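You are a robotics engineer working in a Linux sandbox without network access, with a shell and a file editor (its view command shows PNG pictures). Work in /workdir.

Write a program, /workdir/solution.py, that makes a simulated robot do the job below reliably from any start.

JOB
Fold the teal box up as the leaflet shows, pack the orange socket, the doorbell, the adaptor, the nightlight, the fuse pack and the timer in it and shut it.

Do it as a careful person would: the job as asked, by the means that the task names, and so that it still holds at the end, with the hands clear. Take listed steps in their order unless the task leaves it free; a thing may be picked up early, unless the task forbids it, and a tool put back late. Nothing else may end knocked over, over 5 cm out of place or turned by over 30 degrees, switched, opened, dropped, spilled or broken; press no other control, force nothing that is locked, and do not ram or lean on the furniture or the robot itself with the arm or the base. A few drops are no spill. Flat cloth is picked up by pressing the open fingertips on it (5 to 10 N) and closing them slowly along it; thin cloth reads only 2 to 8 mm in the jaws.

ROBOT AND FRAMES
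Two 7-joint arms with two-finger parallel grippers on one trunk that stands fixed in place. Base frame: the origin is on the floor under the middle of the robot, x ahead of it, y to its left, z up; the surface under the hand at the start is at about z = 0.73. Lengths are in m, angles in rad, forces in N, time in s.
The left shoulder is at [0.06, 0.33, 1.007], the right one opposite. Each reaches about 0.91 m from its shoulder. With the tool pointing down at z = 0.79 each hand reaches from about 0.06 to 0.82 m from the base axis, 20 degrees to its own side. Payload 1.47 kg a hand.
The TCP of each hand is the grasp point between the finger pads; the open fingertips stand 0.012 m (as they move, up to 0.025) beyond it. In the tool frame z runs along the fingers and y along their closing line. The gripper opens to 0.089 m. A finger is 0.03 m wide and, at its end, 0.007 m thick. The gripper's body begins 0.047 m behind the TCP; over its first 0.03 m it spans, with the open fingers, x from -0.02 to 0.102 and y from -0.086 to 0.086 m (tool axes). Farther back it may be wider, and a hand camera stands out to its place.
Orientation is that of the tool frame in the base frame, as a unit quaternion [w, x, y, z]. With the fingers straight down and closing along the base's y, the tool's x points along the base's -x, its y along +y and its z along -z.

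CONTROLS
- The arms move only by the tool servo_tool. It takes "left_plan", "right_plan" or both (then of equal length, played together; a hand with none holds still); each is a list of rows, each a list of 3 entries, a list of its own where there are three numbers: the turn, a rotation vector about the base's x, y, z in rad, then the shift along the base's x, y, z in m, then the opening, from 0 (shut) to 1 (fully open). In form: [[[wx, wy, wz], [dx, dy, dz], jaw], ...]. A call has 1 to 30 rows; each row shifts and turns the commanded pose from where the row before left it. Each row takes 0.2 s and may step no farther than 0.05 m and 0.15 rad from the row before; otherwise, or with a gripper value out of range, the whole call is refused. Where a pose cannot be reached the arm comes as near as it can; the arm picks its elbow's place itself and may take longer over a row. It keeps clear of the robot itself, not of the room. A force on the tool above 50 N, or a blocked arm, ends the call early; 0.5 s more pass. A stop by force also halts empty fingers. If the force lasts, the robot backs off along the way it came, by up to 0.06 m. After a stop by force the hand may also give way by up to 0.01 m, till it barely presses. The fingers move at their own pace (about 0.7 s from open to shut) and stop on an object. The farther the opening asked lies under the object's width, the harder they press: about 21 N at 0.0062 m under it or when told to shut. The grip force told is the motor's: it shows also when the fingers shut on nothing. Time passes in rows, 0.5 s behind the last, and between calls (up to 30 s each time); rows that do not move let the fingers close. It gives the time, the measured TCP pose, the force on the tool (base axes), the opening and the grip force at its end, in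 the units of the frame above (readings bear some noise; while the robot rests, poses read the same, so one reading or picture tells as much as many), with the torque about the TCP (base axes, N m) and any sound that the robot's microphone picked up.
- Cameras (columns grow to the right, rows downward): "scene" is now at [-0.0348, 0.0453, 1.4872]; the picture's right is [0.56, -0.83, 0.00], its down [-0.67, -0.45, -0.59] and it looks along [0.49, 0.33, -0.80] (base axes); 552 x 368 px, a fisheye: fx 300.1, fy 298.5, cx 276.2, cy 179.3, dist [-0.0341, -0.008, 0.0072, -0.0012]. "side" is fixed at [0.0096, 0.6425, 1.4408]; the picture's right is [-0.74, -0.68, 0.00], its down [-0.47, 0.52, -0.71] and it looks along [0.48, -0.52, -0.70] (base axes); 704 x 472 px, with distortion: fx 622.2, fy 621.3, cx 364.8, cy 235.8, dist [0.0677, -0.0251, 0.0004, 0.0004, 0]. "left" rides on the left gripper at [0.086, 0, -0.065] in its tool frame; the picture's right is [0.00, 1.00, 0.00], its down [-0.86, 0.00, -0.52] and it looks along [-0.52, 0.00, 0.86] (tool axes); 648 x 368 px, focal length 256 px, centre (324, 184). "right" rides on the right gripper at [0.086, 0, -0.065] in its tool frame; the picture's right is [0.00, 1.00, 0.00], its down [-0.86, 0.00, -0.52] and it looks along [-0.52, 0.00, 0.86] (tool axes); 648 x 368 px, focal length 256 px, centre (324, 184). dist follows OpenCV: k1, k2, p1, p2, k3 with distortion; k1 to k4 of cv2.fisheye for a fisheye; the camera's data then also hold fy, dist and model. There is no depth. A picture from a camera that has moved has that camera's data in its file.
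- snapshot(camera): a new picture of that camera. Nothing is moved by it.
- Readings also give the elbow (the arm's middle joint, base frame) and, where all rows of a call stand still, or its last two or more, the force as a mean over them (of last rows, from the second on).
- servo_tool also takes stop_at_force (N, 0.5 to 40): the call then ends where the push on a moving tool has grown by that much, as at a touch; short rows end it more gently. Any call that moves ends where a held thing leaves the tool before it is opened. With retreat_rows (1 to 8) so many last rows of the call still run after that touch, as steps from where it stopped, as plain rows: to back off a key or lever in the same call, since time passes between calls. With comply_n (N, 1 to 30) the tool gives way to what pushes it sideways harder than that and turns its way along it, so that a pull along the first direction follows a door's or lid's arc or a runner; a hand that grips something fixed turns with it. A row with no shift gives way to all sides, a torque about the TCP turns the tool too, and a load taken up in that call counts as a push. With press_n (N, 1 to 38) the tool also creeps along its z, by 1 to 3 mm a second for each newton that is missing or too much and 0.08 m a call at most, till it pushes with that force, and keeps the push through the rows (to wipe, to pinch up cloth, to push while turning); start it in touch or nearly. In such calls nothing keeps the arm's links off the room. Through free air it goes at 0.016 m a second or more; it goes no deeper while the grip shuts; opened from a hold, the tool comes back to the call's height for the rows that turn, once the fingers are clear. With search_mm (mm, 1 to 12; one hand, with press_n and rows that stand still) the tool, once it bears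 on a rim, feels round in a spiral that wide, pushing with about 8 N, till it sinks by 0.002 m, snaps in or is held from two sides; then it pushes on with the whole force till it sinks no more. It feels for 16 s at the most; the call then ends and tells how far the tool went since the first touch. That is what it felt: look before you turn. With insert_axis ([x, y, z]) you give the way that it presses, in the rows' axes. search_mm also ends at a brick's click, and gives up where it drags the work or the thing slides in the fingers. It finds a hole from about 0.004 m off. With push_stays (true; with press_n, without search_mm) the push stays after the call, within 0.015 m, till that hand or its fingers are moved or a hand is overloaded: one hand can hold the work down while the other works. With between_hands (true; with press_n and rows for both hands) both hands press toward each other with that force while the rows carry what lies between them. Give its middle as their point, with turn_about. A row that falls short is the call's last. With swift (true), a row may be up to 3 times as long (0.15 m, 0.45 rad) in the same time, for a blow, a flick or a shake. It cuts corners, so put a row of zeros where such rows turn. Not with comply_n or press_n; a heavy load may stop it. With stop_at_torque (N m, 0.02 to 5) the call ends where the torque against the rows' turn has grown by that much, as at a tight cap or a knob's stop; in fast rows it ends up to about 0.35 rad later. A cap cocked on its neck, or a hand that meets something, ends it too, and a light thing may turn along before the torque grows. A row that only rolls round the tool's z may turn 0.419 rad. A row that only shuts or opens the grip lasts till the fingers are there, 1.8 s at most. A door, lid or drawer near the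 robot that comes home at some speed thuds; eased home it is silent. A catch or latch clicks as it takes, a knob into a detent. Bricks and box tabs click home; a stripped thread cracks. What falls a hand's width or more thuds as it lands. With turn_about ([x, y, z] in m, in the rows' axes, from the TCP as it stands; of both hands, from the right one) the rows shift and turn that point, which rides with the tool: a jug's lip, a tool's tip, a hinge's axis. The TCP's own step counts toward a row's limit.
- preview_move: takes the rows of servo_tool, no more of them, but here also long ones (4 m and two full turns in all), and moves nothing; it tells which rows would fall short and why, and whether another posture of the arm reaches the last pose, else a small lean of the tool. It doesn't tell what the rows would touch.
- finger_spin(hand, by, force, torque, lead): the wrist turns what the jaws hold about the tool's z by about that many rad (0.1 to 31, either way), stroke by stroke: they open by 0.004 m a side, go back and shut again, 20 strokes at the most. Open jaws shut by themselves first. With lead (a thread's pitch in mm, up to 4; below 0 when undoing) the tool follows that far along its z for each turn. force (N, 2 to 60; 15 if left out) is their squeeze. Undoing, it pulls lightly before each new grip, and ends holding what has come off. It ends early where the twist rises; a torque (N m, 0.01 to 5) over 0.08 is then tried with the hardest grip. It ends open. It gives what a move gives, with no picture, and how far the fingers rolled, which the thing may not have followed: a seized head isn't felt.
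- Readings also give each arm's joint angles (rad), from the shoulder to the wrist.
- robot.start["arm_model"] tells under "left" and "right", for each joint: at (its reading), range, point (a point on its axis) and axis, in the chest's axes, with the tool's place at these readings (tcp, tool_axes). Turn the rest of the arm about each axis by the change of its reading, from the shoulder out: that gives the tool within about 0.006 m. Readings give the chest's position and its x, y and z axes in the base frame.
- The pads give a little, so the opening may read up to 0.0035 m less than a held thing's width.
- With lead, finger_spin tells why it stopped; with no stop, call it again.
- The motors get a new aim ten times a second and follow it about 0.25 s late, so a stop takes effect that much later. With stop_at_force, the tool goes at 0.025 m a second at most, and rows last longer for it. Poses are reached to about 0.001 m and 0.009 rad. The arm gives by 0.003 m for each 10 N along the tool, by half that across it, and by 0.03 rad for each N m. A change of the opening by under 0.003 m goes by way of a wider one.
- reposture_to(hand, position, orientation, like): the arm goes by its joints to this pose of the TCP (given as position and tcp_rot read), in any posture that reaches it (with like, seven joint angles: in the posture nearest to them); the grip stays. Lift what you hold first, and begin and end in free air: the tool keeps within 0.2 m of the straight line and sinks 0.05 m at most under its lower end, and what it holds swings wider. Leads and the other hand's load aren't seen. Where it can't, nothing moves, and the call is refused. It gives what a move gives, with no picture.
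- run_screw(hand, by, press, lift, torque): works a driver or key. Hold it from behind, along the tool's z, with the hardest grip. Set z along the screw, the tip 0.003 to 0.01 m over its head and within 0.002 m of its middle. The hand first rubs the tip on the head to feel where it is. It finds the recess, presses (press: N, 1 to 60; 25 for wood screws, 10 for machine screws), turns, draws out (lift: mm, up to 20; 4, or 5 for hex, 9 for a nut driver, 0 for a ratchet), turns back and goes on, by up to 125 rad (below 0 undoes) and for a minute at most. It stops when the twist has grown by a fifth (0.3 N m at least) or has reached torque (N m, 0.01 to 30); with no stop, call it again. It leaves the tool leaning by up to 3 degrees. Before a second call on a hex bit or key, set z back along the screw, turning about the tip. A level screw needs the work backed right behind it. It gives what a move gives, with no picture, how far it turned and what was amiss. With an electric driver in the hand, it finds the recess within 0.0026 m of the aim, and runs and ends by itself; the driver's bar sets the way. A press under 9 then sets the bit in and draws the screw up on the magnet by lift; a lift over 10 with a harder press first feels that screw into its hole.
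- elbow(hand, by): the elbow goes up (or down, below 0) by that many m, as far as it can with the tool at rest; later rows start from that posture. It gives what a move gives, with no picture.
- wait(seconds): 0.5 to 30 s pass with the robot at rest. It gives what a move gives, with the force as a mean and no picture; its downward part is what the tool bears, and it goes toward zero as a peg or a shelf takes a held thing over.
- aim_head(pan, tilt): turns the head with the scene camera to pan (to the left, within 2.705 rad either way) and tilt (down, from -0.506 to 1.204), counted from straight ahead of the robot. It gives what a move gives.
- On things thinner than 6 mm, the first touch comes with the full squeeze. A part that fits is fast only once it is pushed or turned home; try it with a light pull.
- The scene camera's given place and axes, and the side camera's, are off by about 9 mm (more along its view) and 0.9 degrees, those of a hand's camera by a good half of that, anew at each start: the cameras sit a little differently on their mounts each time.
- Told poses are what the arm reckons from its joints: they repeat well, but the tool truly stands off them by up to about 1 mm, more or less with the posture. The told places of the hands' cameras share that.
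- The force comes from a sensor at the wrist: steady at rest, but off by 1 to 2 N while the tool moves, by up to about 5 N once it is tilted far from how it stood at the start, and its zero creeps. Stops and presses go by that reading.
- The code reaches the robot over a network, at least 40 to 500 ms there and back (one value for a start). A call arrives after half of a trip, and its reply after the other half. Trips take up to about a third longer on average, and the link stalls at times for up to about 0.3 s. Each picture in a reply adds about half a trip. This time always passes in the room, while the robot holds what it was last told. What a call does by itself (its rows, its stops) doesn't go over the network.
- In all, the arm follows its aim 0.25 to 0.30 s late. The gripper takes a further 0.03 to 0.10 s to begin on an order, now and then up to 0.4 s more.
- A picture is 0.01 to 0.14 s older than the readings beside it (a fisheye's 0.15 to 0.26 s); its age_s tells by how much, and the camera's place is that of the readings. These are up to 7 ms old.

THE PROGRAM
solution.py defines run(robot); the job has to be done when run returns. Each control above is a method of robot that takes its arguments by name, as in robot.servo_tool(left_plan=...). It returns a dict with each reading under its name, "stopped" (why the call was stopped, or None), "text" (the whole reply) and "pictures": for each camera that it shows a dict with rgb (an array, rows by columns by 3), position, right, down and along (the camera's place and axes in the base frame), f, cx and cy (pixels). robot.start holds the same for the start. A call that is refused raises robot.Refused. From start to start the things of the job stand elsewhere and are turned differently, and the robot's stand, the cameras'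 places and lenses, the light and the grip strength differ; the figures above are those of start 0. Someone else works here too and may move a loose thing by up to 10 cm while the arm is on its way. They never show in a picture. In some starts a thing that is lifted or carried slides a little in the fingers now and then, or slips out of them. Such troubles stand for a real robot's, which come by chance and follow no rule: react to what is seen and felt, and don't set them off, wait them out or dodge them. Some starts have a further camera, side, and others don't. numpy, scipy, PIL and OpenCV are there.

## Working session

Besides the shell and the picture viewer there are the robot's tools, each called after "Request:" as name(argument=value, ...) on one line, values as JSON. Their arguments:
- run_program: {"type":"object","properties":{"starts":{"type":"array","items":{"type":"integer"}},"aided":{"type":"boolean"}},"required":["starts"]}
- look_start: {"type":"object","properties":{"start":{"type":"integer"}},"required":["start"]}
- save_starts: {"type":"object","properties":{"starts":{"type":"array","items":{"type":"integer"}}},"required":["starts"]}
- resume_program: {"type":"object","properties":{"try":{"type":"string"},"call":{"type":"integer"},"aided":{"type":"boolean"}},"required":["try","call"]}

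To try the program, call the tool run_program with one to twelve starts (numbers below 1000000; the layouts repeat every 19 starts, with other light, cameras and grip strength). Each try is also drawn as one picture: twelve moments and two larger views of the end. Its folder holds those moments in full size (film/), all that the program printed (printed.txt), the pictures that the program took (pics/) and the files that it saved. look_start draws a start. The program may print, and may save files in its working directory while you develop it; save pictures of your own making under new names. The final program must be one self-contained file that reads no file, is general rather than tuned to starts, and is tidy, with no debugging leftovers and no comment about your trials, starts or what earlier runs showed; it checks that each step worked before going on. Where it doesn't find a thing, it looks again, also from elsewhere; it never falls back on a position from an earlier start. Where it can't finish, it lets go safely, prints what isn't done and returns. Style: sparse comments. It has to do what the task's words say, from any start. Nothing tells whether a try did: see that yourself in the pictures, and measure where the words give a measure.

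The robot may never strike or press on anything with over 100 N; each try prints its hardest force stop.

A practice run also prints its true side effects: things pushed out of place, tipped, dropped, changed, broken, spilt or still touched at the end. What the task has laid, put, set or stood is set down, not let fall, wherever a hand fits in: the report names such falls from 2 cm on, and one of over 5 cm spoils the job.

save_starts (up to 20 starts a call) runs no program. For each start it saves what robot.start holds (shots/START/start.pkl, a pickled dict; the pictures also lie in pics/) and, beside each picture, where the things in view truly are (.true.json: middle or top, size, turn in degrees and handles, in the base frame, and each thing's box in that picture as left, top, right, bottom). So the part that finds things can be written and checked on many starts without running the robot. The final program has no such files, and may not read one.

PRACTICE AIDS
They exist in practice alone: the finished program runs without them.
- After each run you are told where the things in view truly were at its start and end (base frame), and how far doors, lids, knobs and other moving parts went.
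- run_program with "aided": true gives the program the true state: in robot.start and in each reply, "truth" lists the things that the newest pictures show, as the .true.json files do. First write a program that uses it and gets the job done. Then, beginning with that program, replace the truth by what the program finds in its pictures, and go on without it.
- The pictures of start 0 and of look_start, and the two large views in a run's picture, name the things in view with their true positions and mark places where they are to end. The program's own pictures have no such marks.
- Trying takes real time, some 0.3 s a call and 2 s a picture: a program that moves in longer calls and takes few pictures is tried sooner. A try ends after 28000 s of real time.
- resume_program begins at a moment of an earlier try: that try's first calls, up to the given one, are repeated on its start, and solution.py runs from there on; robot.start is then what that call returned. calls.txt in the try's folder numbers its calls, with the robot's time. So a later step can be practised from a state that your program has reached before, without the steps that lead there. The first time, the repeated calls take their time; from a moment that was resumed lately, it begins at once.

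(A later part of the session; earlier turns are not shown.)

```bash
cd /workdir && wc -l dev/*.py && cat dev/core.py
```

```text
    14 dev/cam.py
   214 dev/core.py
   118 dev/dbg.py
    14 dev/e1.py
    11 dev/e2.py
     4 dev/ed.py
   359 dev/fold.py
   198 dev/items.py
    92 dev/lib0.py
   188 dev/lid.py
   139 dev/lid_old.py
    26 dev/main.py
   196 dev/s1.py
   263 dev/see.py
    23 dev/show.py
    29 dev/table.py
   105 dev/things.py
    20 dev/v.py
    93 dev/work.py
  2106 total
import re
import time
from collections import namedtuple
from functools import cached_property

import cv2
import numpy as np
from scipy.optimize import least_squares
from scipy.spatial.transform import Rotation

HANDS = ('left', 'right')
SIDE = {'left': 1, 'right': -1}
FULL_GAP = 88.8
TABLE = 0.73

Pose = namedtuple('Pose', 'p axes gap')


class Failed(Exception):
    pass


def sin(a):
    return np.sin(np.radians(a))


def cos(a):
    return np.cos(np.radians(a))


def turn(x=0., y=0., z=0.):
    return Rotation.from_rotvec(np.radians([x, y, z])).as_matrix()


def aim(az, lean_x=0., lean_y=0.):
    """Axes of a hand that points down, its camera at azimuth az, its wrist leaning along x and y."""
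    return turn(-lean_y, lean_x) @ turn(z=az) @ np.diag([1., -1., -1.])


def tip_depth(gap):
    """How far the fingertips stand beyond the TCP, in mm."""
    return np.sqrt(55 ** 2 - (gap / 2 - 8.9) ** 2) - 30


class Frame:
    """A frame whose own coordinates are in mm."""

    def __init__(self, origin, axes):
        self.origin, self.axes = np.array(origin, float), axes

    @classmethod
    def on_table(cls, x, y, yaw):
        return cls((x, y, TABLE), turn(z=yaw))

    @property
    def yaw(self):
        return np.degrees(np.arctan2(self.axes[1, 0], self.axes[0, 0]))

    def point(self, p):
        return self.origin + np.asarray(p, float) @ self.axes.T / 1000

    def local(self, p):
        return (np.asarray(p) - self.origin) @ self.axes * 1000

    def sub(self, p, axes=np.eye(3)):
        return Frame(self.point(p), self.axes @ axes)

    def swung(self, p, axes):
        """This frame, turned about its point p."""
        return self.sub(p, axes).sub(-np.asarray(p, float))

    def pose(self, p, axes, gap=0., at=(0, 0, 0), grip=False):
        """The pose that has the point `at` of the hand, counted from the middle of its fingertips, at p."""
        axes = self.axes @ axes
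        off = np.array([at[0], at[1], at[2] + tip_depth(gap)]) / 1000
        return Pose(self.point(p) - axes @ off, axes, 0. if grip else gap)


def raised(pose, by):
    return pose._replace(p=pose.p + (0, 0, by / 1000))


def drawn_back(pose, by):
    return pose._replace(p=pose.p - pose.axes[:, 2] * by / 1000)


def wrist_of(hand, pose):
    """The wrist's place, counted from the shoulder."""
    return pose.p - 0.247 * pose.axes[:, 2] - (0.06, 0.33 * SIDE[hand], 1.007)


def within_reach(hand, pose):
    wrist = wrist_of(hand, pose)
    axial, radial = wrist @ pose.axes[:, 2], np.linalg.norm(np.cross(wrist, pose.axes[:, 2]))
    twist = angles_of(hand, pose)[0] - np.degrees(np.arctan2(wrist[1], wrist[0]))
    return np.hypot(axial, radial - 0.076) < 0.63 and np.linalg.norm(wrist) > 0.24 and abs(twist) < 150


def clearance(pose, points):
    """Roughly how far the nearest of the points is from the hand, in mm."""
    x, y, z = Frame(pose.p, pose.axes).local(points).T
    behind = tip_depth(pose.gap) - z
    finger = pose.gap / 2 + 7 + 0.44 * np.maximum(behind, 0)
    parts = ((0, 16, finger, 0, 71), (0, 30, 60 + pose.gap / 3, 66, 130), (55, 52, 40, 68, 120), (0, 50, 50, 120, 320))
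    return min(np.maximum.reduce([abs(x - middle) - deep, abs(y) - wide, start - behind, behind - end]).min()
               for middle, deep, wide, start, end in parts)


def angles_of(hand, pose):
    """Inverse of aim, with the azimuth on the turn that the wrist can reach."""
    up = -pose.axes[:, 2]
    flat = np.hypot(up[0], up[1])
    lean = up[:2] / max(flat, 1e-9) * np.degrees(np.arctan2(flat, up[2]))
    x = turn(-lean[1], lean[0]).T @ pose.axes[:, 0]
    wrist = wrist_of(hand, pose)
    middle = np.degrees(np.arctan2(wrist[1], wrist[0]))
    az = (np.degrees(np.arctan2(x[1], x[0])) - middle + 180) % 360 - 180 + middle
    return np.array([az, *lean])


class Arms:
    def __init__(self, robot):
        self.robot, self.state, self.heard, self.at = robot, robot.start, '', {}
        for hand in HANDS:
            self.at[hand] = self.measured(hand)

    def measured(self, hand):
        w, x, y, z = self.state[hand + '_tcp_rot']
        gap = self.at[hand].gap if hand in self.at else min(self.gap(hand), FULL_GAP)
        return Pose(np.array(self.state[hand + '_position']), Rotation.from_quat([x, y, z, w]).as_matrix(), gap)

    def gap(self, hand):
        return self.state[hand + '_finger_gap'] * 1000

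    def force(self, hand):
        return np.array(self.state[hand + '_ft_force'])

    def shifted(self, hand, by=(0, 0, 0), gap=None):
        now = self.at[hand]
        return Pose(now.p + np.asarray(by) / 1000, now.axes, now.gap if gap is None else gap)

    def spread(self, ways, step):
        """The poses of each row. Ways of equal length keep in step."""
        legs = {}
        for hand, way in ways.items():
            ends = [self.at[hand]] + way
            turns = [angles_of(hand, pose) for pose in ends]
            legs[hand] = [(a.p, b.p, s, t, b.gap) for a, b, s, t in zip(ends, ends[1:], turns, turns[1:])]
        counts = {hand: [int(np.ceil(max(1, np.linalg.norm(q - p) * 1000 / step,
                                         (abs(t[0] - s[0]) + np.linalg.norm((t - s)[1:])) / 8.1) - 1e-6))
                         for p, q, s, t, _ in leg] for hand, leg in legs.items()}
        if len({len(c) for c in counts.values()}) == 1:
            counts = dict.fromkeys(counts, np.max(list(counts.values()), axis=0))
        return {hand: [Pose(p + (q - p) * k / n, aim(*(s + (t - s) * k / n)), gap)
                       for (p, q, s, t, gap), n in zip(leg, counts[hand]) for k in range(1, n + 1)]
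                for hand, leg in legs.items()}

    def rows(self, hand, poses):
        return [[Rotation.from_matrix(b.axes @ a.axes.T).as_rotvec().tolist(), (b.p - a.p).tolist(),
                 float(np.clip(b.gap / FULL_GAP, 0, 1))] for a, b in zip([self.at[hand]] + poses, poses)]

    def move(self, step=40., rest=1, **options):
        """Follows the ways given as left= and right=. Tells whether a touch ended the move."""
        ways = {hand: options.pop(hand) for hand in HANDS if hand in options}
        ways = {hand: [way] if isinstance(way, Pose) else list(way) for hand, way in ways.items()}
        todo = self.spread(ways, step)
        length = max(map(len, todo.values())) + rest
        todo = {hand: poses + poses[-1:] * (length - len(poses)) for hand, poses in todo.items()}
        self.heard, hitches = '', 0
        while any(todo.values()):
            self.state = self.robot.servo_tool(
                **{hand + '_plan': self.rows(hand, poses[:30]) for hand, poses in todo.items()}, **options)
            text, stopped = self.state['text'], self.state['stopped']
            self.heard += ' '.join(re.findall(r'heard: (.*)', text))
            row = re.search(r'stopped in row (\d+)', text)
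            done = int(row.group(1)) if stopped and row else 30
            for hand, poses in todo.items():
                self.at[hand] = poses[:done][-1]
                if stopped or hand + ' hand out of reach' in text:
                    self.at[hand] = self.measured(hand)
            if stopped and 'held thing' in text and hitches < 12:
                hitches += 1
                todo = self.spread({hand: poses[max(done - 2, 0):] or poses[-1:] for hand, poses in todo.items()}, 48)
                length = max(map(len, todo.values()))
                todo = {hand: poses + poses[-1:] * (length - len(poses)) for hand, poses in todo.items()}
                continue
            if stopped and 'stop_at_force' in options and 'as much as was asked' in text:
                return True
            if stopped:
                raise Failed('a move was stopped: ' + str(stopped))
            for hand, poses in todo.items():
                if np.linalg.norm(self.at[hand].p - poses[:30][-1].p) > 0.004:
                    raise Failed(f'the {hand} hand cannot reach its place')
            todo = {hand: poses[30:] for hand, poses in todo.items()}
        return False

    def both(self, way, **options):
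        """Moves both hands; `way` gives each its way from its side, 1 for the left and -1 for the right."""
        return self.move(left=way(1), right=way(-1), **options)

    def travel(self, **ways):
        """A move through free air, after which the hands' places are reckoned anew."""
        self.move(rest=2, **ways)
        self.at.update({hand: self.measured(hand) for hand in ways})

    def lifted(self, hand, height):
        """The pose straight above the present one with the TCP at least that high over the table."""
        return raised(self.at[hand], max(0, height - (self.at[hand].p[2] - TABLE) * 1000))

    def jaws(self, rest=2, **gaps):
        self.move(rest=rest, **{hand: self.shifted(hand, gap=gap) for hand, gap in gaps.items()})

    def wait(self, seconds):
        self.state = self.robot.wait(seconds=seconds)
```

```bash
cd /workdir && cat dev/see.py
```

```text
def sample(image, uv):
    flat = uv.reshape(-1, 2).astype(np.float32)
    rows = np.resize(flat, (len(flat) // 1024 + 1, 1024, 2))
    values = cv2.remap(image, rows, None, cv2.INTER_LINEAR)
    return values.reshape(-1)[:len(flat)].reshape(uv.shape[:-1])


def unit(v):
    return v / (np.linalg.norm(v, axis=-1, keepdims=True) + 1e-12)


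def disc(size):
    return cv2.getStructuringElement(cv2.MORPH_ELLIPSE, (size, size))


class View:
    """A hand camera's picture. `mount` corrects the told place of the camera, in mm and degrees."""

    def __init__(self, hand, picture, mount):
        self.hand, self.f, self.centre = hand, picture['f'], np.array([picture['cx'], picture['cy']]) - 0.5
        self.told = Frame(picture['position'], np.stack([picture[k] for k in ('right', 'down', 'along')], 1))
        self.remount(mount)
        self.rgb = cv2.GaussianBlur(picture['rgb'].astype(np.float32), (0, 0), 0.6)
        r, g, b = cv2.split(self.rgb)
        self.green = g - r
        self.teal = np.minimum(g - r, 2 * (1.25 * g - b)) / (g + r + 12)
        dark = (self.rgb.max(2) < 62) & (self.teal < 0.08)
        thick = cv2.morphologyEx(dark.astype(np.uint8), cv2.MORPH_OPEN, disc(9))
        self.clear = cv2.erode(1 - thick, disc(9), borderValue=0).astype(np.float32)

    def remount(self, mount):
        self.eye = self.told.sub(mount[:3], turn(*mount[3:]))

    def pixels(self, points):
        p = self.eye.local(points)
        return self.centre + self.f * p[..., :2] / np.maximum(p[..., 2:], 1)

    @cached_property
    def colours(self):
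        """A map for each colour, above 0 where it shows, judged against the table top nearby."""
        r, g, b = cv2.split(self.rgb)
        hue = (g - b) / np.maximum(r - b, 1)
        woody = (r - b > 35) & (hue > 0.15) & (hue < 0.52)
        usual = np.median(self.rgb[woody], 0) if woody.sum() > 2000 else (165., 102., 66.)
        wood = np.where(woody[..., None], self.rgb, usual)[4::8, 4::8].astype(np.uint8)
        r0, g0, b0 = cv2.split(cv2.resize(cv2.medianBlur(wood, 25).astype(np.float32), r.shape[::-1]))
        warm = (r + g - 2 * b) / (r + g + b + 90) * (r0 + g0 + b0 + 90) / (r0 + g0 - 2 * b0)
        red = (r - g) / (r + g + 16)
        cold = np.minimum(0.5 - warm, 4 * (0.08 - self.teal))
        blue = np.minimum(b - r - 25, b - 1.2 * g) / 100
        dull = np.minimum.reduce([cold, 4 * (0.11 - red), -blue])
        vivid = np.minimum((r - g) / (r0 - g0), (r - b) / (r0 - b0))
        orange = np.minimum.reduce([vivid - np.interp(r / r0, [1.15, 1.45], [1.22, 0.85]), r / r0 - 0.9, 3 * (0.56 - hue)])
        glaring = np.minimum.reduce([(r - 246) / 20, (r - b - 125) / 100, 3 * (0.62 - hue)])
        maps = dict(cold=cold, blue=blue, orange=np.minimum(np.maximum(orange, glaring), 3 * hue),
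                    yellow=np.minimum.reduce([3 * (hue - 0.57), (r - b - 42) / 50, red * 10 + 0.4]),
                    pink=np.minimum.reduce([cold, 5 * (red + 1.5 * (b - g) / (r + g + 16) - 0.07), r / r0 - 0.8]),
                    white=np.minimum.reduce([dull, g / g0 - 1.45]),
                    grey=np.minimum(dull, r / r0 - 0.55),
                    black=np.minimum.reduce([cold, 0.78 - r / r0, -blue]),
                    gold=np.minimum.reduce([3 * (hue - 0.52), (r - b - 25) / 50, r / r0 - 0.9]))
        maps['wood'] = np.minimum.reduce([warm - 0.4, 3 * (0.56 - hue), (r - b - 25) / 50, -maps['orange']])
        return {name: level.astype(np.float32) for name, level in maps.items()}

    def vote(self, colour, points):
        """1 where the colour shows, -1 where it doesn't, 0 beyond the picture."""
        return np.clip(8 * sample(self.colours[colour], self.pixels(points)), -1, 1)

    def edges(self, uv, outward, reach, of_card):
        """How far along `outward` the card ends, or else the colour changes; nan where it doesn't."""
        steps = np.arange(-reach - 2, reach + 2.1, 0.5)
        line = uv[:, None] + outward[:, None] * steps[:, None]
        if of_card:
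            green, teal = sample(self.green, line), sample(self.teal, line) > 0.12
            drop = np.roll(green, 1, 1) - np.roll(green, -1, 1)
            peak = np.roll(teal, 4, 1) & ~(np.roll(teal, -2, 1) & np.roll(teal, -4, 1)) & (drop > 0)
        else:
            rgb = np.stack([sample(channel, line) for channel in cv2.split(self.rgb)], -1)
            drop = np.linalg.norm(np.roll(rgb, 1, 1) - np.roll(rgb, -1, 1), axis=2)
            peak = drop > 8
        peak &= (drop >= np.roll(drop, 1, 1)) & (drop > np.roll(drop, -1, 1)) & (np.abs(steps) <= reach)
        best = np.argmax(peak * drop / (1 + (steps / reach) ** 2 * 2), 1)
        k = np.arange(len(uv))
        before, top, after = (drop[k, np.clip(best + d, 0, len(steps) - 1)] for d in (-1, 0, 1))
        offset = steps[best] + 0.25 * (after - before) / np.maximum(2 * top - before - after, 1e-6)
        return np.where(peak.any(1), offset, np.nan)


def mirrored(half):
    return half + [(-u, v) for u, v in half[::-1]]


def panels():
    """name: (parent, direction in which it leaves its hinge, outline on the flat blank from the hinge on)"""
    table = {'base': (None, None, mirrored([(91.5, -74), (91.5, 74.5)])),
             'front': ('base', (0, 1), mirrored([(92.8, 74.5), (92.8, 123.5)])),
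             'top': ('front', (0, 1), mirrored([(88.7, 123.5), (88.7, 129.5)])),
             'inner': ('top', (0, 1), mirrored([(88.7, 129.5), (85.7, 176.5)])),
             'back': ('base', (0, -1), mirrored([(90.7, -74), (90.7, -123)])),
             'lid': ('back', (0, -1), mirrored([(87, -123), (87, -261.6)])),
             'flap': ('lid', (0, -1), mirrored([(82, -261.6), (70, -301.6)]))}
    wing = [(0, 7), (9, 9), (16, 14), (23, 21), (32, 34), (40.5, 52), (40.5, 116), (0, 131.5)]
    for su in (1, -1):
        table['side', su] = 'base', (su, 0), [(su * u, v) for u, v in ((91.5, -71), (140, -71), (140, 71), (91.5, 71))]
        table['wing', su] = 'lid', (su, 0), [(su * (87 + r), -123 - s) for r, s in wing]
        for sv, tip in ((1, 130.2), (-1, 127.3)):
            outline = (95, 71), (95, tip), (128.7, tip), (138.2, tip - 20), (138.2, 71)
            table['ear', su, sv] = ('side', su), (0, sv), [(su * u, sv * v) for u, v in outline]
    return table


class Panel:
    def __init__(self, name, parent, away, outline):
        self.parent, self.corners = parent, np.array(outline, float)
        self.hinge = np.array([*outline[0], 1.5])
        self.axis = np.array([away[1], -away[0], 0.]) if parent else None
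        sides = np.roll(self.corners, -1, 0) - self.corners
        self.normals = unit(sides[:, ::-1] * (1, -1))
        self.normals *= np.sign(np.sum(self.normals * (self.corners - self.corners.mean(0)), 1))[:, None]
        self.bounds = np.sum(self.normals * self.corners, 1)
        rim = [(*(corner + side * t), 1.5, *normal, 0)
               for corner, side, normal, length in zip(self.corners, sides, self.normals, np.linalg.norm(sides, axis=1))
               for t in np.linspace(0, 1, int(length / 5) + 2)[1:-1]]
        self.rim, self.out = np.array(rim)[:, :3], np.array(rim)[:, 3:]
        if name == 'inner':
            self.rim[(self.out[:, 1] > 0.9) & (abs(abs(self.rim[:, 0]) - 49.5) < 16.5), 1] += 3
        grid = np.mgrid[-135:136:18, -297:176:18].reshape(2, -1).T
        self.spots = np.array([(*p, 1.5) for p in grid[self.holds(grid, 3)]]).reshape(-1, 3)

    def holds(self, points, margin=0.):
        return np.all(points[:, :2] @ self.normals.T <= self.bounds - margin, 1)


PANELS = {name: Panel(name, *rest) for name, rest in panels().items()}
for _panel in PANELS.values():
    _beyond = _panel.rim + 0.4 * _panel.out
    _panel.cut = ~np.any([other.holds(_beyond) for other in PANELS.values()], 0)


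class Card:
    """The box at some stage of folding: the frame of its base and the angle of each panel to its parent."""

    def __init__(self, box, angles=None):
        self.box, self.angles = box, {**dict.fromkeys(PANELS, 0.), **(angles or {})}
        self.frames = {}
        for name, panel in PANELS.items():
            parent = self.frames.get(panel.parent, box)
            angle = self.angles[name]
            self.frames[name] = parent.swung(panel.hinge, turn(*panel.axis * angle)) if angle else parent

    def bent(self, angles):
        return Card(self.box, {**self.angles, **angles})

    def moved(self, u, v, yaw):
        return Card(self.box.sub((u, v, 0), turn(z=yaw)), self.angles)

    def hits(self, eye, points):
        """Where each ray from the eye first meets a panel, as a share of the way to its point."""
        first = np.full(len(points), np.inf)
        for name, frame in self.frames.items():
            start = frame.local(eye)
            ray = frame.local(points) - start
            t = ((3 if start[2] > 1.5 else 0) - start[2]) / np.where(ray[:, 2] == 0, 1e-9, ray[:, 2])
            met = (t > 0) & (t < first) & PANELS[name].holds(start + t[:, None] * ray)
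            first[met] = t[met]
        return first

    def outline(self, view):
        """The rim points at which teal should end in this view: panel, place on it, pixel and way out."""
        eye, parts = view.eye.origin, []
        for index, (name, frame) in enumerate(self.frames.items()):
            panel, seen_from = PANELS[name], frame.local(eye)
            lit = panel.cut & (np.sum(unit(seen_from - panel.rim) * panel.out, 1) > 0.35)
            for near, chosen in ((1, slice(None)), (-1, lit)):
                face = np.array([0, 0, near * np.sign(seen_from[2] - 1.5) * 1.5])
                rim, out, strip = panel.rim[chosen] + face, panel.out[chosen], lit[chosen]
                teal = rim + np.where(strip[:, None], 1.5 * face - 2.5 * near * out, -4 * out)
                probes = np.stack([rim, rim + np.cross(out, (0, 0, 1)), teal, rim + 2.5 * out, rim - face], 1)
                parts.append((np.full(len(rim), index), rim, strip, frame.point(probes)))
        owner, rim, strip, probes = (np.concatenate(part) for part in zip(*parts))
        uv, ahead, inner = (view.pixels(probes[:, k]) for k in range(3))
        outward = unit((ahead - uv)[:, ::-1] * (1, -1))
        depth = np.sum((uv - inner) * outward, 1)
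        outward *= np.sign(depth)[:, None]
        on_rim, teal, beyond, middle = (self.hits(eye, probes[:, k]) for k in (0, 2, 3, 4))
        used = (abs(depth) > 1.2) & (sample(view.clear, uv) > 0.9) & (on_rim > 0.99) & np.isfinite(teal)
        used &= np.where(strip, middle > 0.995, np.isinf(beyond) & (teal > 0.995))
        return owner[used], rim[used], uv[used], outward[used]

    def places(self, owner, rim):
        frames = list(self.frames.values())
        origins, axes = np.array([f.origin for f in frames]), np.array([f.axes for f in frames])
        return origins[owner] + np.einsum('nij,nj->ni', axes[owner], rim) / 1000

    def match(self, view, reach):
        owner, rim, uv, outward = self.outline(view)
        if not len(owner):
            return owner, rim, uv, outward, np.zeros(0)
        return owner, rim, uv, outward, view.edges(uv, outward, reach, True)

    def support(self, views, names=PANELS, reach=2):
        """How many of the expected rim points of these panels are seen, and how many are expected."""
        wanted = [list(PANELS).index(name) for name in names]
        offsets = np.concatenate([m[4][np.isin(m[0], wanted)] for m in (self.match(v, reach) for v in views)])
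        return np.sum(np.isfinite(offsets)), len(offsets)

    def fitted(self, views, free=(), mounts=None, reaches=(10, 5, 3)):
        """Fits the place, the angles named in `free` and, if given, the cameras' mounts."""
        hands, free = list(mounts or ()), list(free)

        def build(x):
            for view in views if hands else ():
                view.remount(x[3 + len(free):].reshape(-1, 6)[hands.index(view.hand)])
            return self.moved(*x[:3]).bent(dict(zip(free, x[3:])))

        def errors(x):
            card = build(x)
            parts = [np.sum((view.pixels(card.places(owner, rim)) - uv) * outward, 1) - offset
                     for view, (owner, rim, uv, outward, offset) in zip(views, matches)]
            return np.concatenate(parts + [(x - first) / spread])

        x = np.concatenate([np.zeros(3), [self.angles[name] for name in free], *(mounts[hand] for hand in hands)])
        first = np.concatenate([x[:3 + len(free)], np.zeros(6 * len(hands))])
        spread = np.array([50.] * 3 + [15.] * len(free) + [6, 6, 10, 0.6, 0.6, 0.6] * len(hands))
        for reach in reaches:
            card = build(x)
            matches = [[part[np.isfinite(m[4])] for part in m] for m in (card.match(view, reach) for view in views)]
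            x = least_squares(errors, x, loss='cauchy', f_scale=reach / 4, max_nfev=12, ftol=1e-4, x_scale='jac').x
        for k, hand in enumerate(hands):
            mounts[hand] = x[3 + len(free):].reshape(-1, 6)[k]
        return build(x)

    def scanned(self, views, name, angles):
        """The card with this panel at that of the angles which the views bear out best."""
        family = [name]
        for other, panel in PANELS.items():
            family += [other] if panel.parent in family else []

        def merit(card):
            seen, expected = card.support(views, family, 3)
            return seen - 0.5 * expected
        return max((self.bent({name: angle}) for angle in angles), key=merit)

    def searched(self, views, span, swing):
        """The place within span mm and swing degrees at which the card covers the teal in the views best."""
        faces = np.concatenate([self.frames[name].point(panel.spots) for name, panel in PANELS.items()])
        around = np.concatenate([self.frames[name].point((panel.rim + 9 * panel.out)[::2])
                                 for name, panel in PANELS.items()])
        shifts = np.mgrid[-span:span:17j, -span:span:17j, 0:1].reshape(3, -1).T
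        yaws, best = np.linspace(-swing, swing, 2 * int(swing / 6 + 3) + 1), []
        sets = []
        for view in views:
            ring = around[np.isinf(self.hits(view.eye.origin, around))]
            signs = np.concatenate([np.ones(len(faces)), -np.ones(len(ring))])
            level = np.clip((view.teal - 0.12) * 10, -1, 1) * view.clear
            sets.append((view, self.box.local(np.concatenate([faces, ring])), signs, cv2.blur(level, (5, 5))))
        for yaw in yaws:
            merit = sum(sample(level, view.pixels(self.box.point(points @ turn(z=yaw).T + shifts[:, None]))) @ signs
                        for view, points, signs, level in sets)
            best.append((merit.max(), *shifts[merit.argmax(), :2], yaw))
        return self.moved(*max(best)[1:])
```

```bash
cd /workdir && cat dev/work.py dev/main.py dev/dbg.py dev/mk
```

```text
def over(x, y, height, az):
    return Pose(np.array([x, y, TABLE + height / 1000]), aim(az), 0.)


class Job(Arms):
    """The arms, and what is known of the cameras, the table, the box and the things."""

    def __init__(self, robot):
        super().__init__(robot)
        self.mounts = {hand: np.zeros(6) for hand in HANDS}
        self.card = self.table = None
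        self.places, self.packed = {}, []

    @property
    def box(self):
        return self.card.box

    def view(self, hand):
        return View(hand, self.robot.snapshot(camera=hand)['pictures'][hand], self.mounts[hand])

    def views_from(self, **ways):
        self.travel(**ways)
        return [self.view(hand) for hand in ways]

    def survey(self):
        """Finds the blank, calibrates the cameras on it, and finds the table's bounds and the things."""
        views = self.views_from(left=over(0.40, 0.22, 270, -179), right=over(0.40, -0.17, 270, 179))
        views += self.views_from(left=over(0.50, 0.22, 290, 0), right=over(0.50, -0.17, 290, 0))
        for attempt in range(3):
            card = Card(Frame.on_table(0.45, -0.1, 0)).searched(views, 170, 180).searched(views, 24, 6)
            x, y = np.clip(card.box.origin[:2] - (0.03, 0), (0.36, -0.22), (0.48, 0.05))
            views += self.views_from(left=over(x, y + 0.12, 170 + 30 * attempt, 80),
                                     right=over(x, y - 0.2, 170 + 30 * attempt, -80))
            self.card = card.fitted(views, mounts=self.mounts, reaches=(14, 8, 4, 2))
            seen, expected = self.card.support(views)
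            if seen > 0.6 * expected > 300:
                break
        else:
            raise Failed('the flat box was not found')
        self.table = Table(views, self.card)
        for name in THINGS:
            if not self.spot(name, views):
                self.search(name)

    def spot(self, name, views, close=False):
        """Looks for the thing in these views, if `close` only around its last place, and notes where it is."""
        def allowed(points):
            x, y = points[..., 0], points[..., 1]
            on_table = (x > self.table.edge - 0.03) & ((x < self.table.foot(y)) | (y > self.table.leaflet[0, 1] - 0.05))
            return on_table & (not close or np.linalg.norm(points - last.origin, axis=-1) < 0.15)
        thing, last = THINGS[name], self.places.get(name)
        merit, frame = max((thing.find(view, allowed) for view in views), key=lambda pair: pair[0])
        if merit > 0.6 and last and np.linalg.norm(frame.origin - last.origin) < 0.008:
            merit += 0.2 * (abs(cos(frame.yaw - last.yaw)) > cos(8))
        if merit > 0.83:
            self.places[name] = frame
        return merit > 0.83

    def search(self, name):
        for x, y, height, az in ((0.45, 0.3, 220, -140), (0.45, 0.1, 250, -170), (0.5, 0.3, 250, 0), (0.45, 0.4, 200, 80),
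                                 (0.6, 0.35, 320, 0), (0.56, 0.1, 320, -60), (0.42, 0.1, 250, -90)):
            if self.spot(name, self.views_from(left=[self.lifted('left', height), over(x, y, height, az)])):
                return
        raise Failed(f'the {name} was not found')

    def measure(self, scans, loose=(), views=None):
        """Fits the box to pictures from both hands. `scans` gives the angles that some panels may stand at."""
        views = views or [self.view(hand) for hand in HANDS]
        card = self.card
        for span in (0, 24, 120):
            if span:
                card = self.card.searched(views, span, span / 4).searched(views, 16, 4)
            card = card.fitted(views, reaches=(10, 5))
            for name, angles in scans.items():
                card = card.scanned(views, name, angles)
            free = [name for name in PANELS if name in scans or name in loose and card.angles[name]]
            card = card.fitted(views, free, reaches=(6, 3, 2))
            seen, expected = card.support(views)
            if seen > 0.6 * expected > 30:
                self.card = card
                return card.angles
        raise Failed('the box was lost from sight')

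    def look(self, scans, loose, **poses):
        """Takes the hands up and apart to these poses, and measures the box from there."""
        ways = {}
        for hand, pose in poses.items():
            above = self.lifted(hand, 130)
            ways[hand] = [above, above._replace(p=np.append(pose.p[:2], max(pose.p[2], above.p[2]))), pose]
        self.travel(**ways)
        return self.measure(scans, loose)


def folding_place(table):
    x = min(max(0.45, table.edge + 0.16), table.foot(np.array([0, 0.1])).min() - 0.205)
    return Frame.on_table(x, 0, 0)


def packing_place(table):
    x = min(0.38, table.foot(np.array([-0.17, 0.15])).min() - 0.235)
    return Frame.on_table(max(x, table.edge + 0.078), 0, 90)


STEPS = (('look over the table', lambda job: job.survey() or True),
         ('clear a space', lambda job: clear_space(job, folding_place(job.table)) or True),
         ('slide the blank there', lambda job: slide_blank(job, folding_place(job.table))),
         ('lift the side walls', lift_sides),
         ('fold the side walls up', fold_sides),
         ('fold the ears in', fold_ears),
         ('fold and lock the front wall', fold_front),
         ('fold the back wall up', fold_back),
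         ('fold the wings of the lid', fold_wings),
         ('fold the flap', fold_flap),
         ('turn the box', lambda job: turn_box(job, packing_place(job.table))),
         ('pack the things', lambda job: pack_all(job) or True),
         ('lower the lid', lower_lid),
         ('tuck the flap in', tuck_flap))


# ---- development aids
import pickle, base64, zlib, sys, traceback
np.set_printoptions(precision=1, suppress=True, linewidth=250)
def log(*a):
    with open('log.txt','a') as f: print(*a,file=f)
NAMES={'front':'front wall','top':'wall top','inner':'inner wall','back':'back wall','lid':'lid','flap':'lid flap'}
for su,w in ((1,'left'),(-1,'right')):
    NAMES['side',su]=w+' side'; NAMES['wing',su]=w+' lid wing'; NAMES['ear',su,1]=w+' front ear'; NAMES['ear',su,-1]=w+' back ear'
def short(n): return ''.join(w[0] for w in NAMES[n].split())
class Spy:
    def __init__(s,robot,calls): s.r,s.calls,s.start,s.Refused,s.truth,s.shots=robot,calls,robot.start,robot.Refused,{},[]
    def __getattr__(s,k):
        def call(**kw):
            s.calls+=1; r=getattr(s.r,k)(**kw); s.seen={t['name']:t for t in r.get('truth',[])}; s.truth.update(s.seen); return r
        return call
def plain(x):
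    if isinstance(x,Frame): return ('F',x.origin,x.axes)
    if isinstance(x,Card): return ('C',plain(x.box),x.angles)
    if isinstance(x,Table): return ('T',vars(x))
    if isinstance(x,Pose): return ('P',*x)
    if isinstance(x,dict): return {k:plain(v) for k,v in x.items()}
    return x
def unplain(x):
    if isinstance(x,dict): return {k:unplain(v) for k,v in x.items()}
    if isinstance(x,tuple) and x and isinstance(x[0],str):
        if x[0]=='F': return Frame(*x[1:])
        if x[0]=='C': return Card(unplain(x[1]),x[2])
        if x[0]=='P': return Pose(*x[1:])
        if x[0]=='T': t=Table.__new__(Table); vars(t).update(x[1]); return t
    return x
def true_item(t,th):
    return Frame((*t['centre'][:2],TABLE),turn(z=t['yaw']-90*(t['size'][1]>t['size'][0]))).sub((-th.pins/2,0,0))
class Dbg(Job):
    def __init__(s,robot):
        super().__init__(Spy(robot,0)); s.step=0
        s.aided='truth' in robot.start
        if STATE:
            d=unplain(pickle.loads(zlib.decompress(base64.b64decode(STATE)))); s.robot.calls=d.pop('calls'); vars(s).update(d)
    def save(s):
        d={k:v for k,v in vars(s).items() if k not in ('robot','state','aided')}; d['calls']=s.robot.calls
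        pickle.dump(plain(d),open(f'state{s.step}.pkl','wb'))
    def move(s,**k):
        hands=[h for h in HANDS if h in k]; f=sys._getframe(1)
        while f.f_code.co_name in ('both','travel','jaws','views_from','look'): f=f.f_back
        try: return super().move(**k)
        finally: s.rep(f'{f.f_code.co_name}:{f.f_lineno}',hands)
    def rep(s,tag,hands=HANDS):
        st=s.state; t=f"[{s.robot.calls} {st['time_s']:.0f}] {tag}"; F=s.box if s.card else Frame.on_table(0,0,0)
        for h in hands:
            p=F.local(st[h+'_position'])
            t+=f" |{h[0]} {p} e{p-F.local(s.at[h].p)} F{s.force(h)@F.axes} g{s.gap(h):.1f}"
        for l in st['text'].split('\n'):
            if 'out of reach' in l or not l.startswith(('left','right','time','chest','head','truth')): t+=' || '+('touch' if 'as much as was asked' in l else l[:170])
        log(t)
    def view(s,hand):
        pic=s.robot.snapshot(camera=hand)['pictures'][hand]
        v=View(hand,pic,s.mounts[hand]); v.n=s.robot.calls
        pickle.dump(dict(hand=hand,pic={**pic,'rgb':cv2.imencode('.png',pic['rgb'])[1]},mount=s.mounts[hand],truth=s.robot.truth,card=plain(s.card),at=plain(s.at),places=plain(s.places)),open(f'v{v.n:04d}.pkl','wb'))
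        return v
    def true_card(s):
        T=s.robot.truth; b=T['teal box']
        return Card(Frame.on_table(*b['centre'][:2],(b['yaw'])%360-180),{**s.card.angles,**{n:T['teal box '+w]['now'] for n,w in NAMES.items() if 'teal box '+w in s.fresh}})
    def refresh(s,cams):
        s.fresh={}
        for c in cams:
            try: s.robot.snapshot(camera=c); s.fresh.update(s.robot.seen)
            except s.robot.Refused: pass
    def peek(s,tag,*hands):
        if not PEEK: return
        s.fresh={}
        for h in hands or HANDS: s.view(h); s.fresh.update(s.robot.seen)
        if s.aided:
            c=s.true_card(); log('   peek',tag,s.box.local(c.box.origin)[:2],round(c.box.yaw-s.box.yaw,1),' '.join(f'{short(n)}={c.angles[n]:.0f}' for n in NAMES if 'teal box '+NAMES[n] in s.fresh and abs(c.angles[n])>.5))
    def measure(s,scans,loose=(),views=None):
        s.fresh={}
        if not views:
            views=[]
            for h in HANDS: views.append(s.view(h)); s.fresh.update(s.robot.seen)
        else: s.fresh=dict(s.robot.seen)
        before=s.card; t0=time.process_time()
        pickle.dump(dict(card=plain(s.card),scans=scans,loose=loose,views=[v.n for v in views]),open(f'm{s.robot.calls:04d}.pkl','wb'))
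        try: super().measure(scans,loose,views)
        except Failed:
            log('   LOST')
            if not (s.aided and TRUST): raise
        t=f'   fit {s.robot.calls} {s.box.origin[:2]*1000} {s.box.yaw:.1f} sup{s.card.support(views)} {time.process_time()-t0:.0f}s '.replace('np.int64','')
        if s.aided:
            if LID==loose and scans: fresh=s.fresh; s.refresh(('side',)); s.fresh.update(fresh)
            c=s.true_card()
            if s.packed and s.step==11:
                n=s.packed[-1]; g=true_item(s.robot.truth[n],THINGS[n]); t+=f'{n} off {c.box.local(g.origin)[:2]-SLOTS[n][:2]} z{s.robot.truth[n]["centre"][2]} {(g.yaw-c.box.yaw-SLOTS[n][2]+90)%180-90:.0f} '
            log(t,'err',c.box.local(s.box.origin)[:2],round(s.box.yaw-c.box.yaw,1),' '.join(f'{short(n)}={s.card.angles[n]:.0f}/{c.angles[n]:.0f}' for n in NAMES if (n in scans or 'teal box '+NAMES[n] in s.fresh) and (n in scans or abs(c.angles[n]-s.card.angles[n])>3.5)))
            if TRUST: s.card=Card(s.box if np.linalg.norm(c.box.local(s.box.origin))<2 and abs(s.box.yaw-c.box.yaw)<1 else c.box,c.angles)
        else: log(t,' '.join(f'{short(n)}={s.card.angles[n]:.0f}' for n in NAMES if abs(s.card.angles[n])>.5))
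        return s.card.angles
    def spot(s,name,views,close=False):
        ok=super().spot(name,views,close); t=f'   spot {name} {ok} '
        if ok:
            f=s.places[name]; t+=f'{f.origin[:2]*1000} {f.yaw:.0f}'
            if name in s.robot.truth:
                g=true_item(s.robot.truth[name],THINGS[name]); per=360 if THINGS[name].pins else 180
                t+=f' err {g.local(f.origin)[:2]} {(f.yaw-g.yaw+per/2)%per-per/2:.0f}'
        log(t); return ok
def run(robot):
    job=Dbg(robot)
    try:
        for k in range(job.step,min(UNTIL,len(STEPS))):
            job.step=k; job.save(); name,step=STEPS[k]; log(f'== {k} {name} call {job.robot.calls} t {job.state["time_s"]:.0f}')
            for attempt in range(TRIES):
                if step(job): break
                log('   NOT DONE')
            else: raise Failed('not done: '+name)
            if k==0: log('   table',round(job.table.edge,3),job.table.line*1000,job.table.leaflet[0]*1000,job.mounts,job.box.origin*1000,job.box.yaw)
        job.step=k+1; job.save(); log('== END',job.robot.calls,job.state['time_s'])
    except Exception as e:
        log('== FAILED',repr(e) if isinstance(e,Failed) else traceback.format_exc()); job.refresh(('side','scene','left','right'))
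#!/usr/bin/env python3
"""mk [from=RUN:STEP] [until=N] [trust=0|1] [peek=0|1] [tries=N]"""
import sys,glob,base64,zlib,pickle,os
os.chdir('/workdir')
o=dict(a.split('=') for a in sys.argv[1:]); state=''
if 'from' in o:
    r,k=o['from'].split(':'); d=glob.glob(f'runs/{r}*')[0] if not os.path.isdir('runs/'+r) else 'runs/'+r
    raw=open(f'{d}/state{k}.pkl','rb').read(); state=base64.b64encode(zlib.compress(raw)).decode(); print(d,'call',pickle.loads(raw)['calls'])
src=''.join(open(f'dev/{n}.py').read() for n in 'core see things table work items fold main dbg'.split())
src+=f"STATE={state!r}\nUNTIL={o.get('until',99)}\nTRUST={o.get('trust',0)}\nPEEK={o.get('peek',0)}\nTRIES={o.get('tries',2)}\n"
open('solution.py','w').write(src); compile(src,'solution.py','exec')
```

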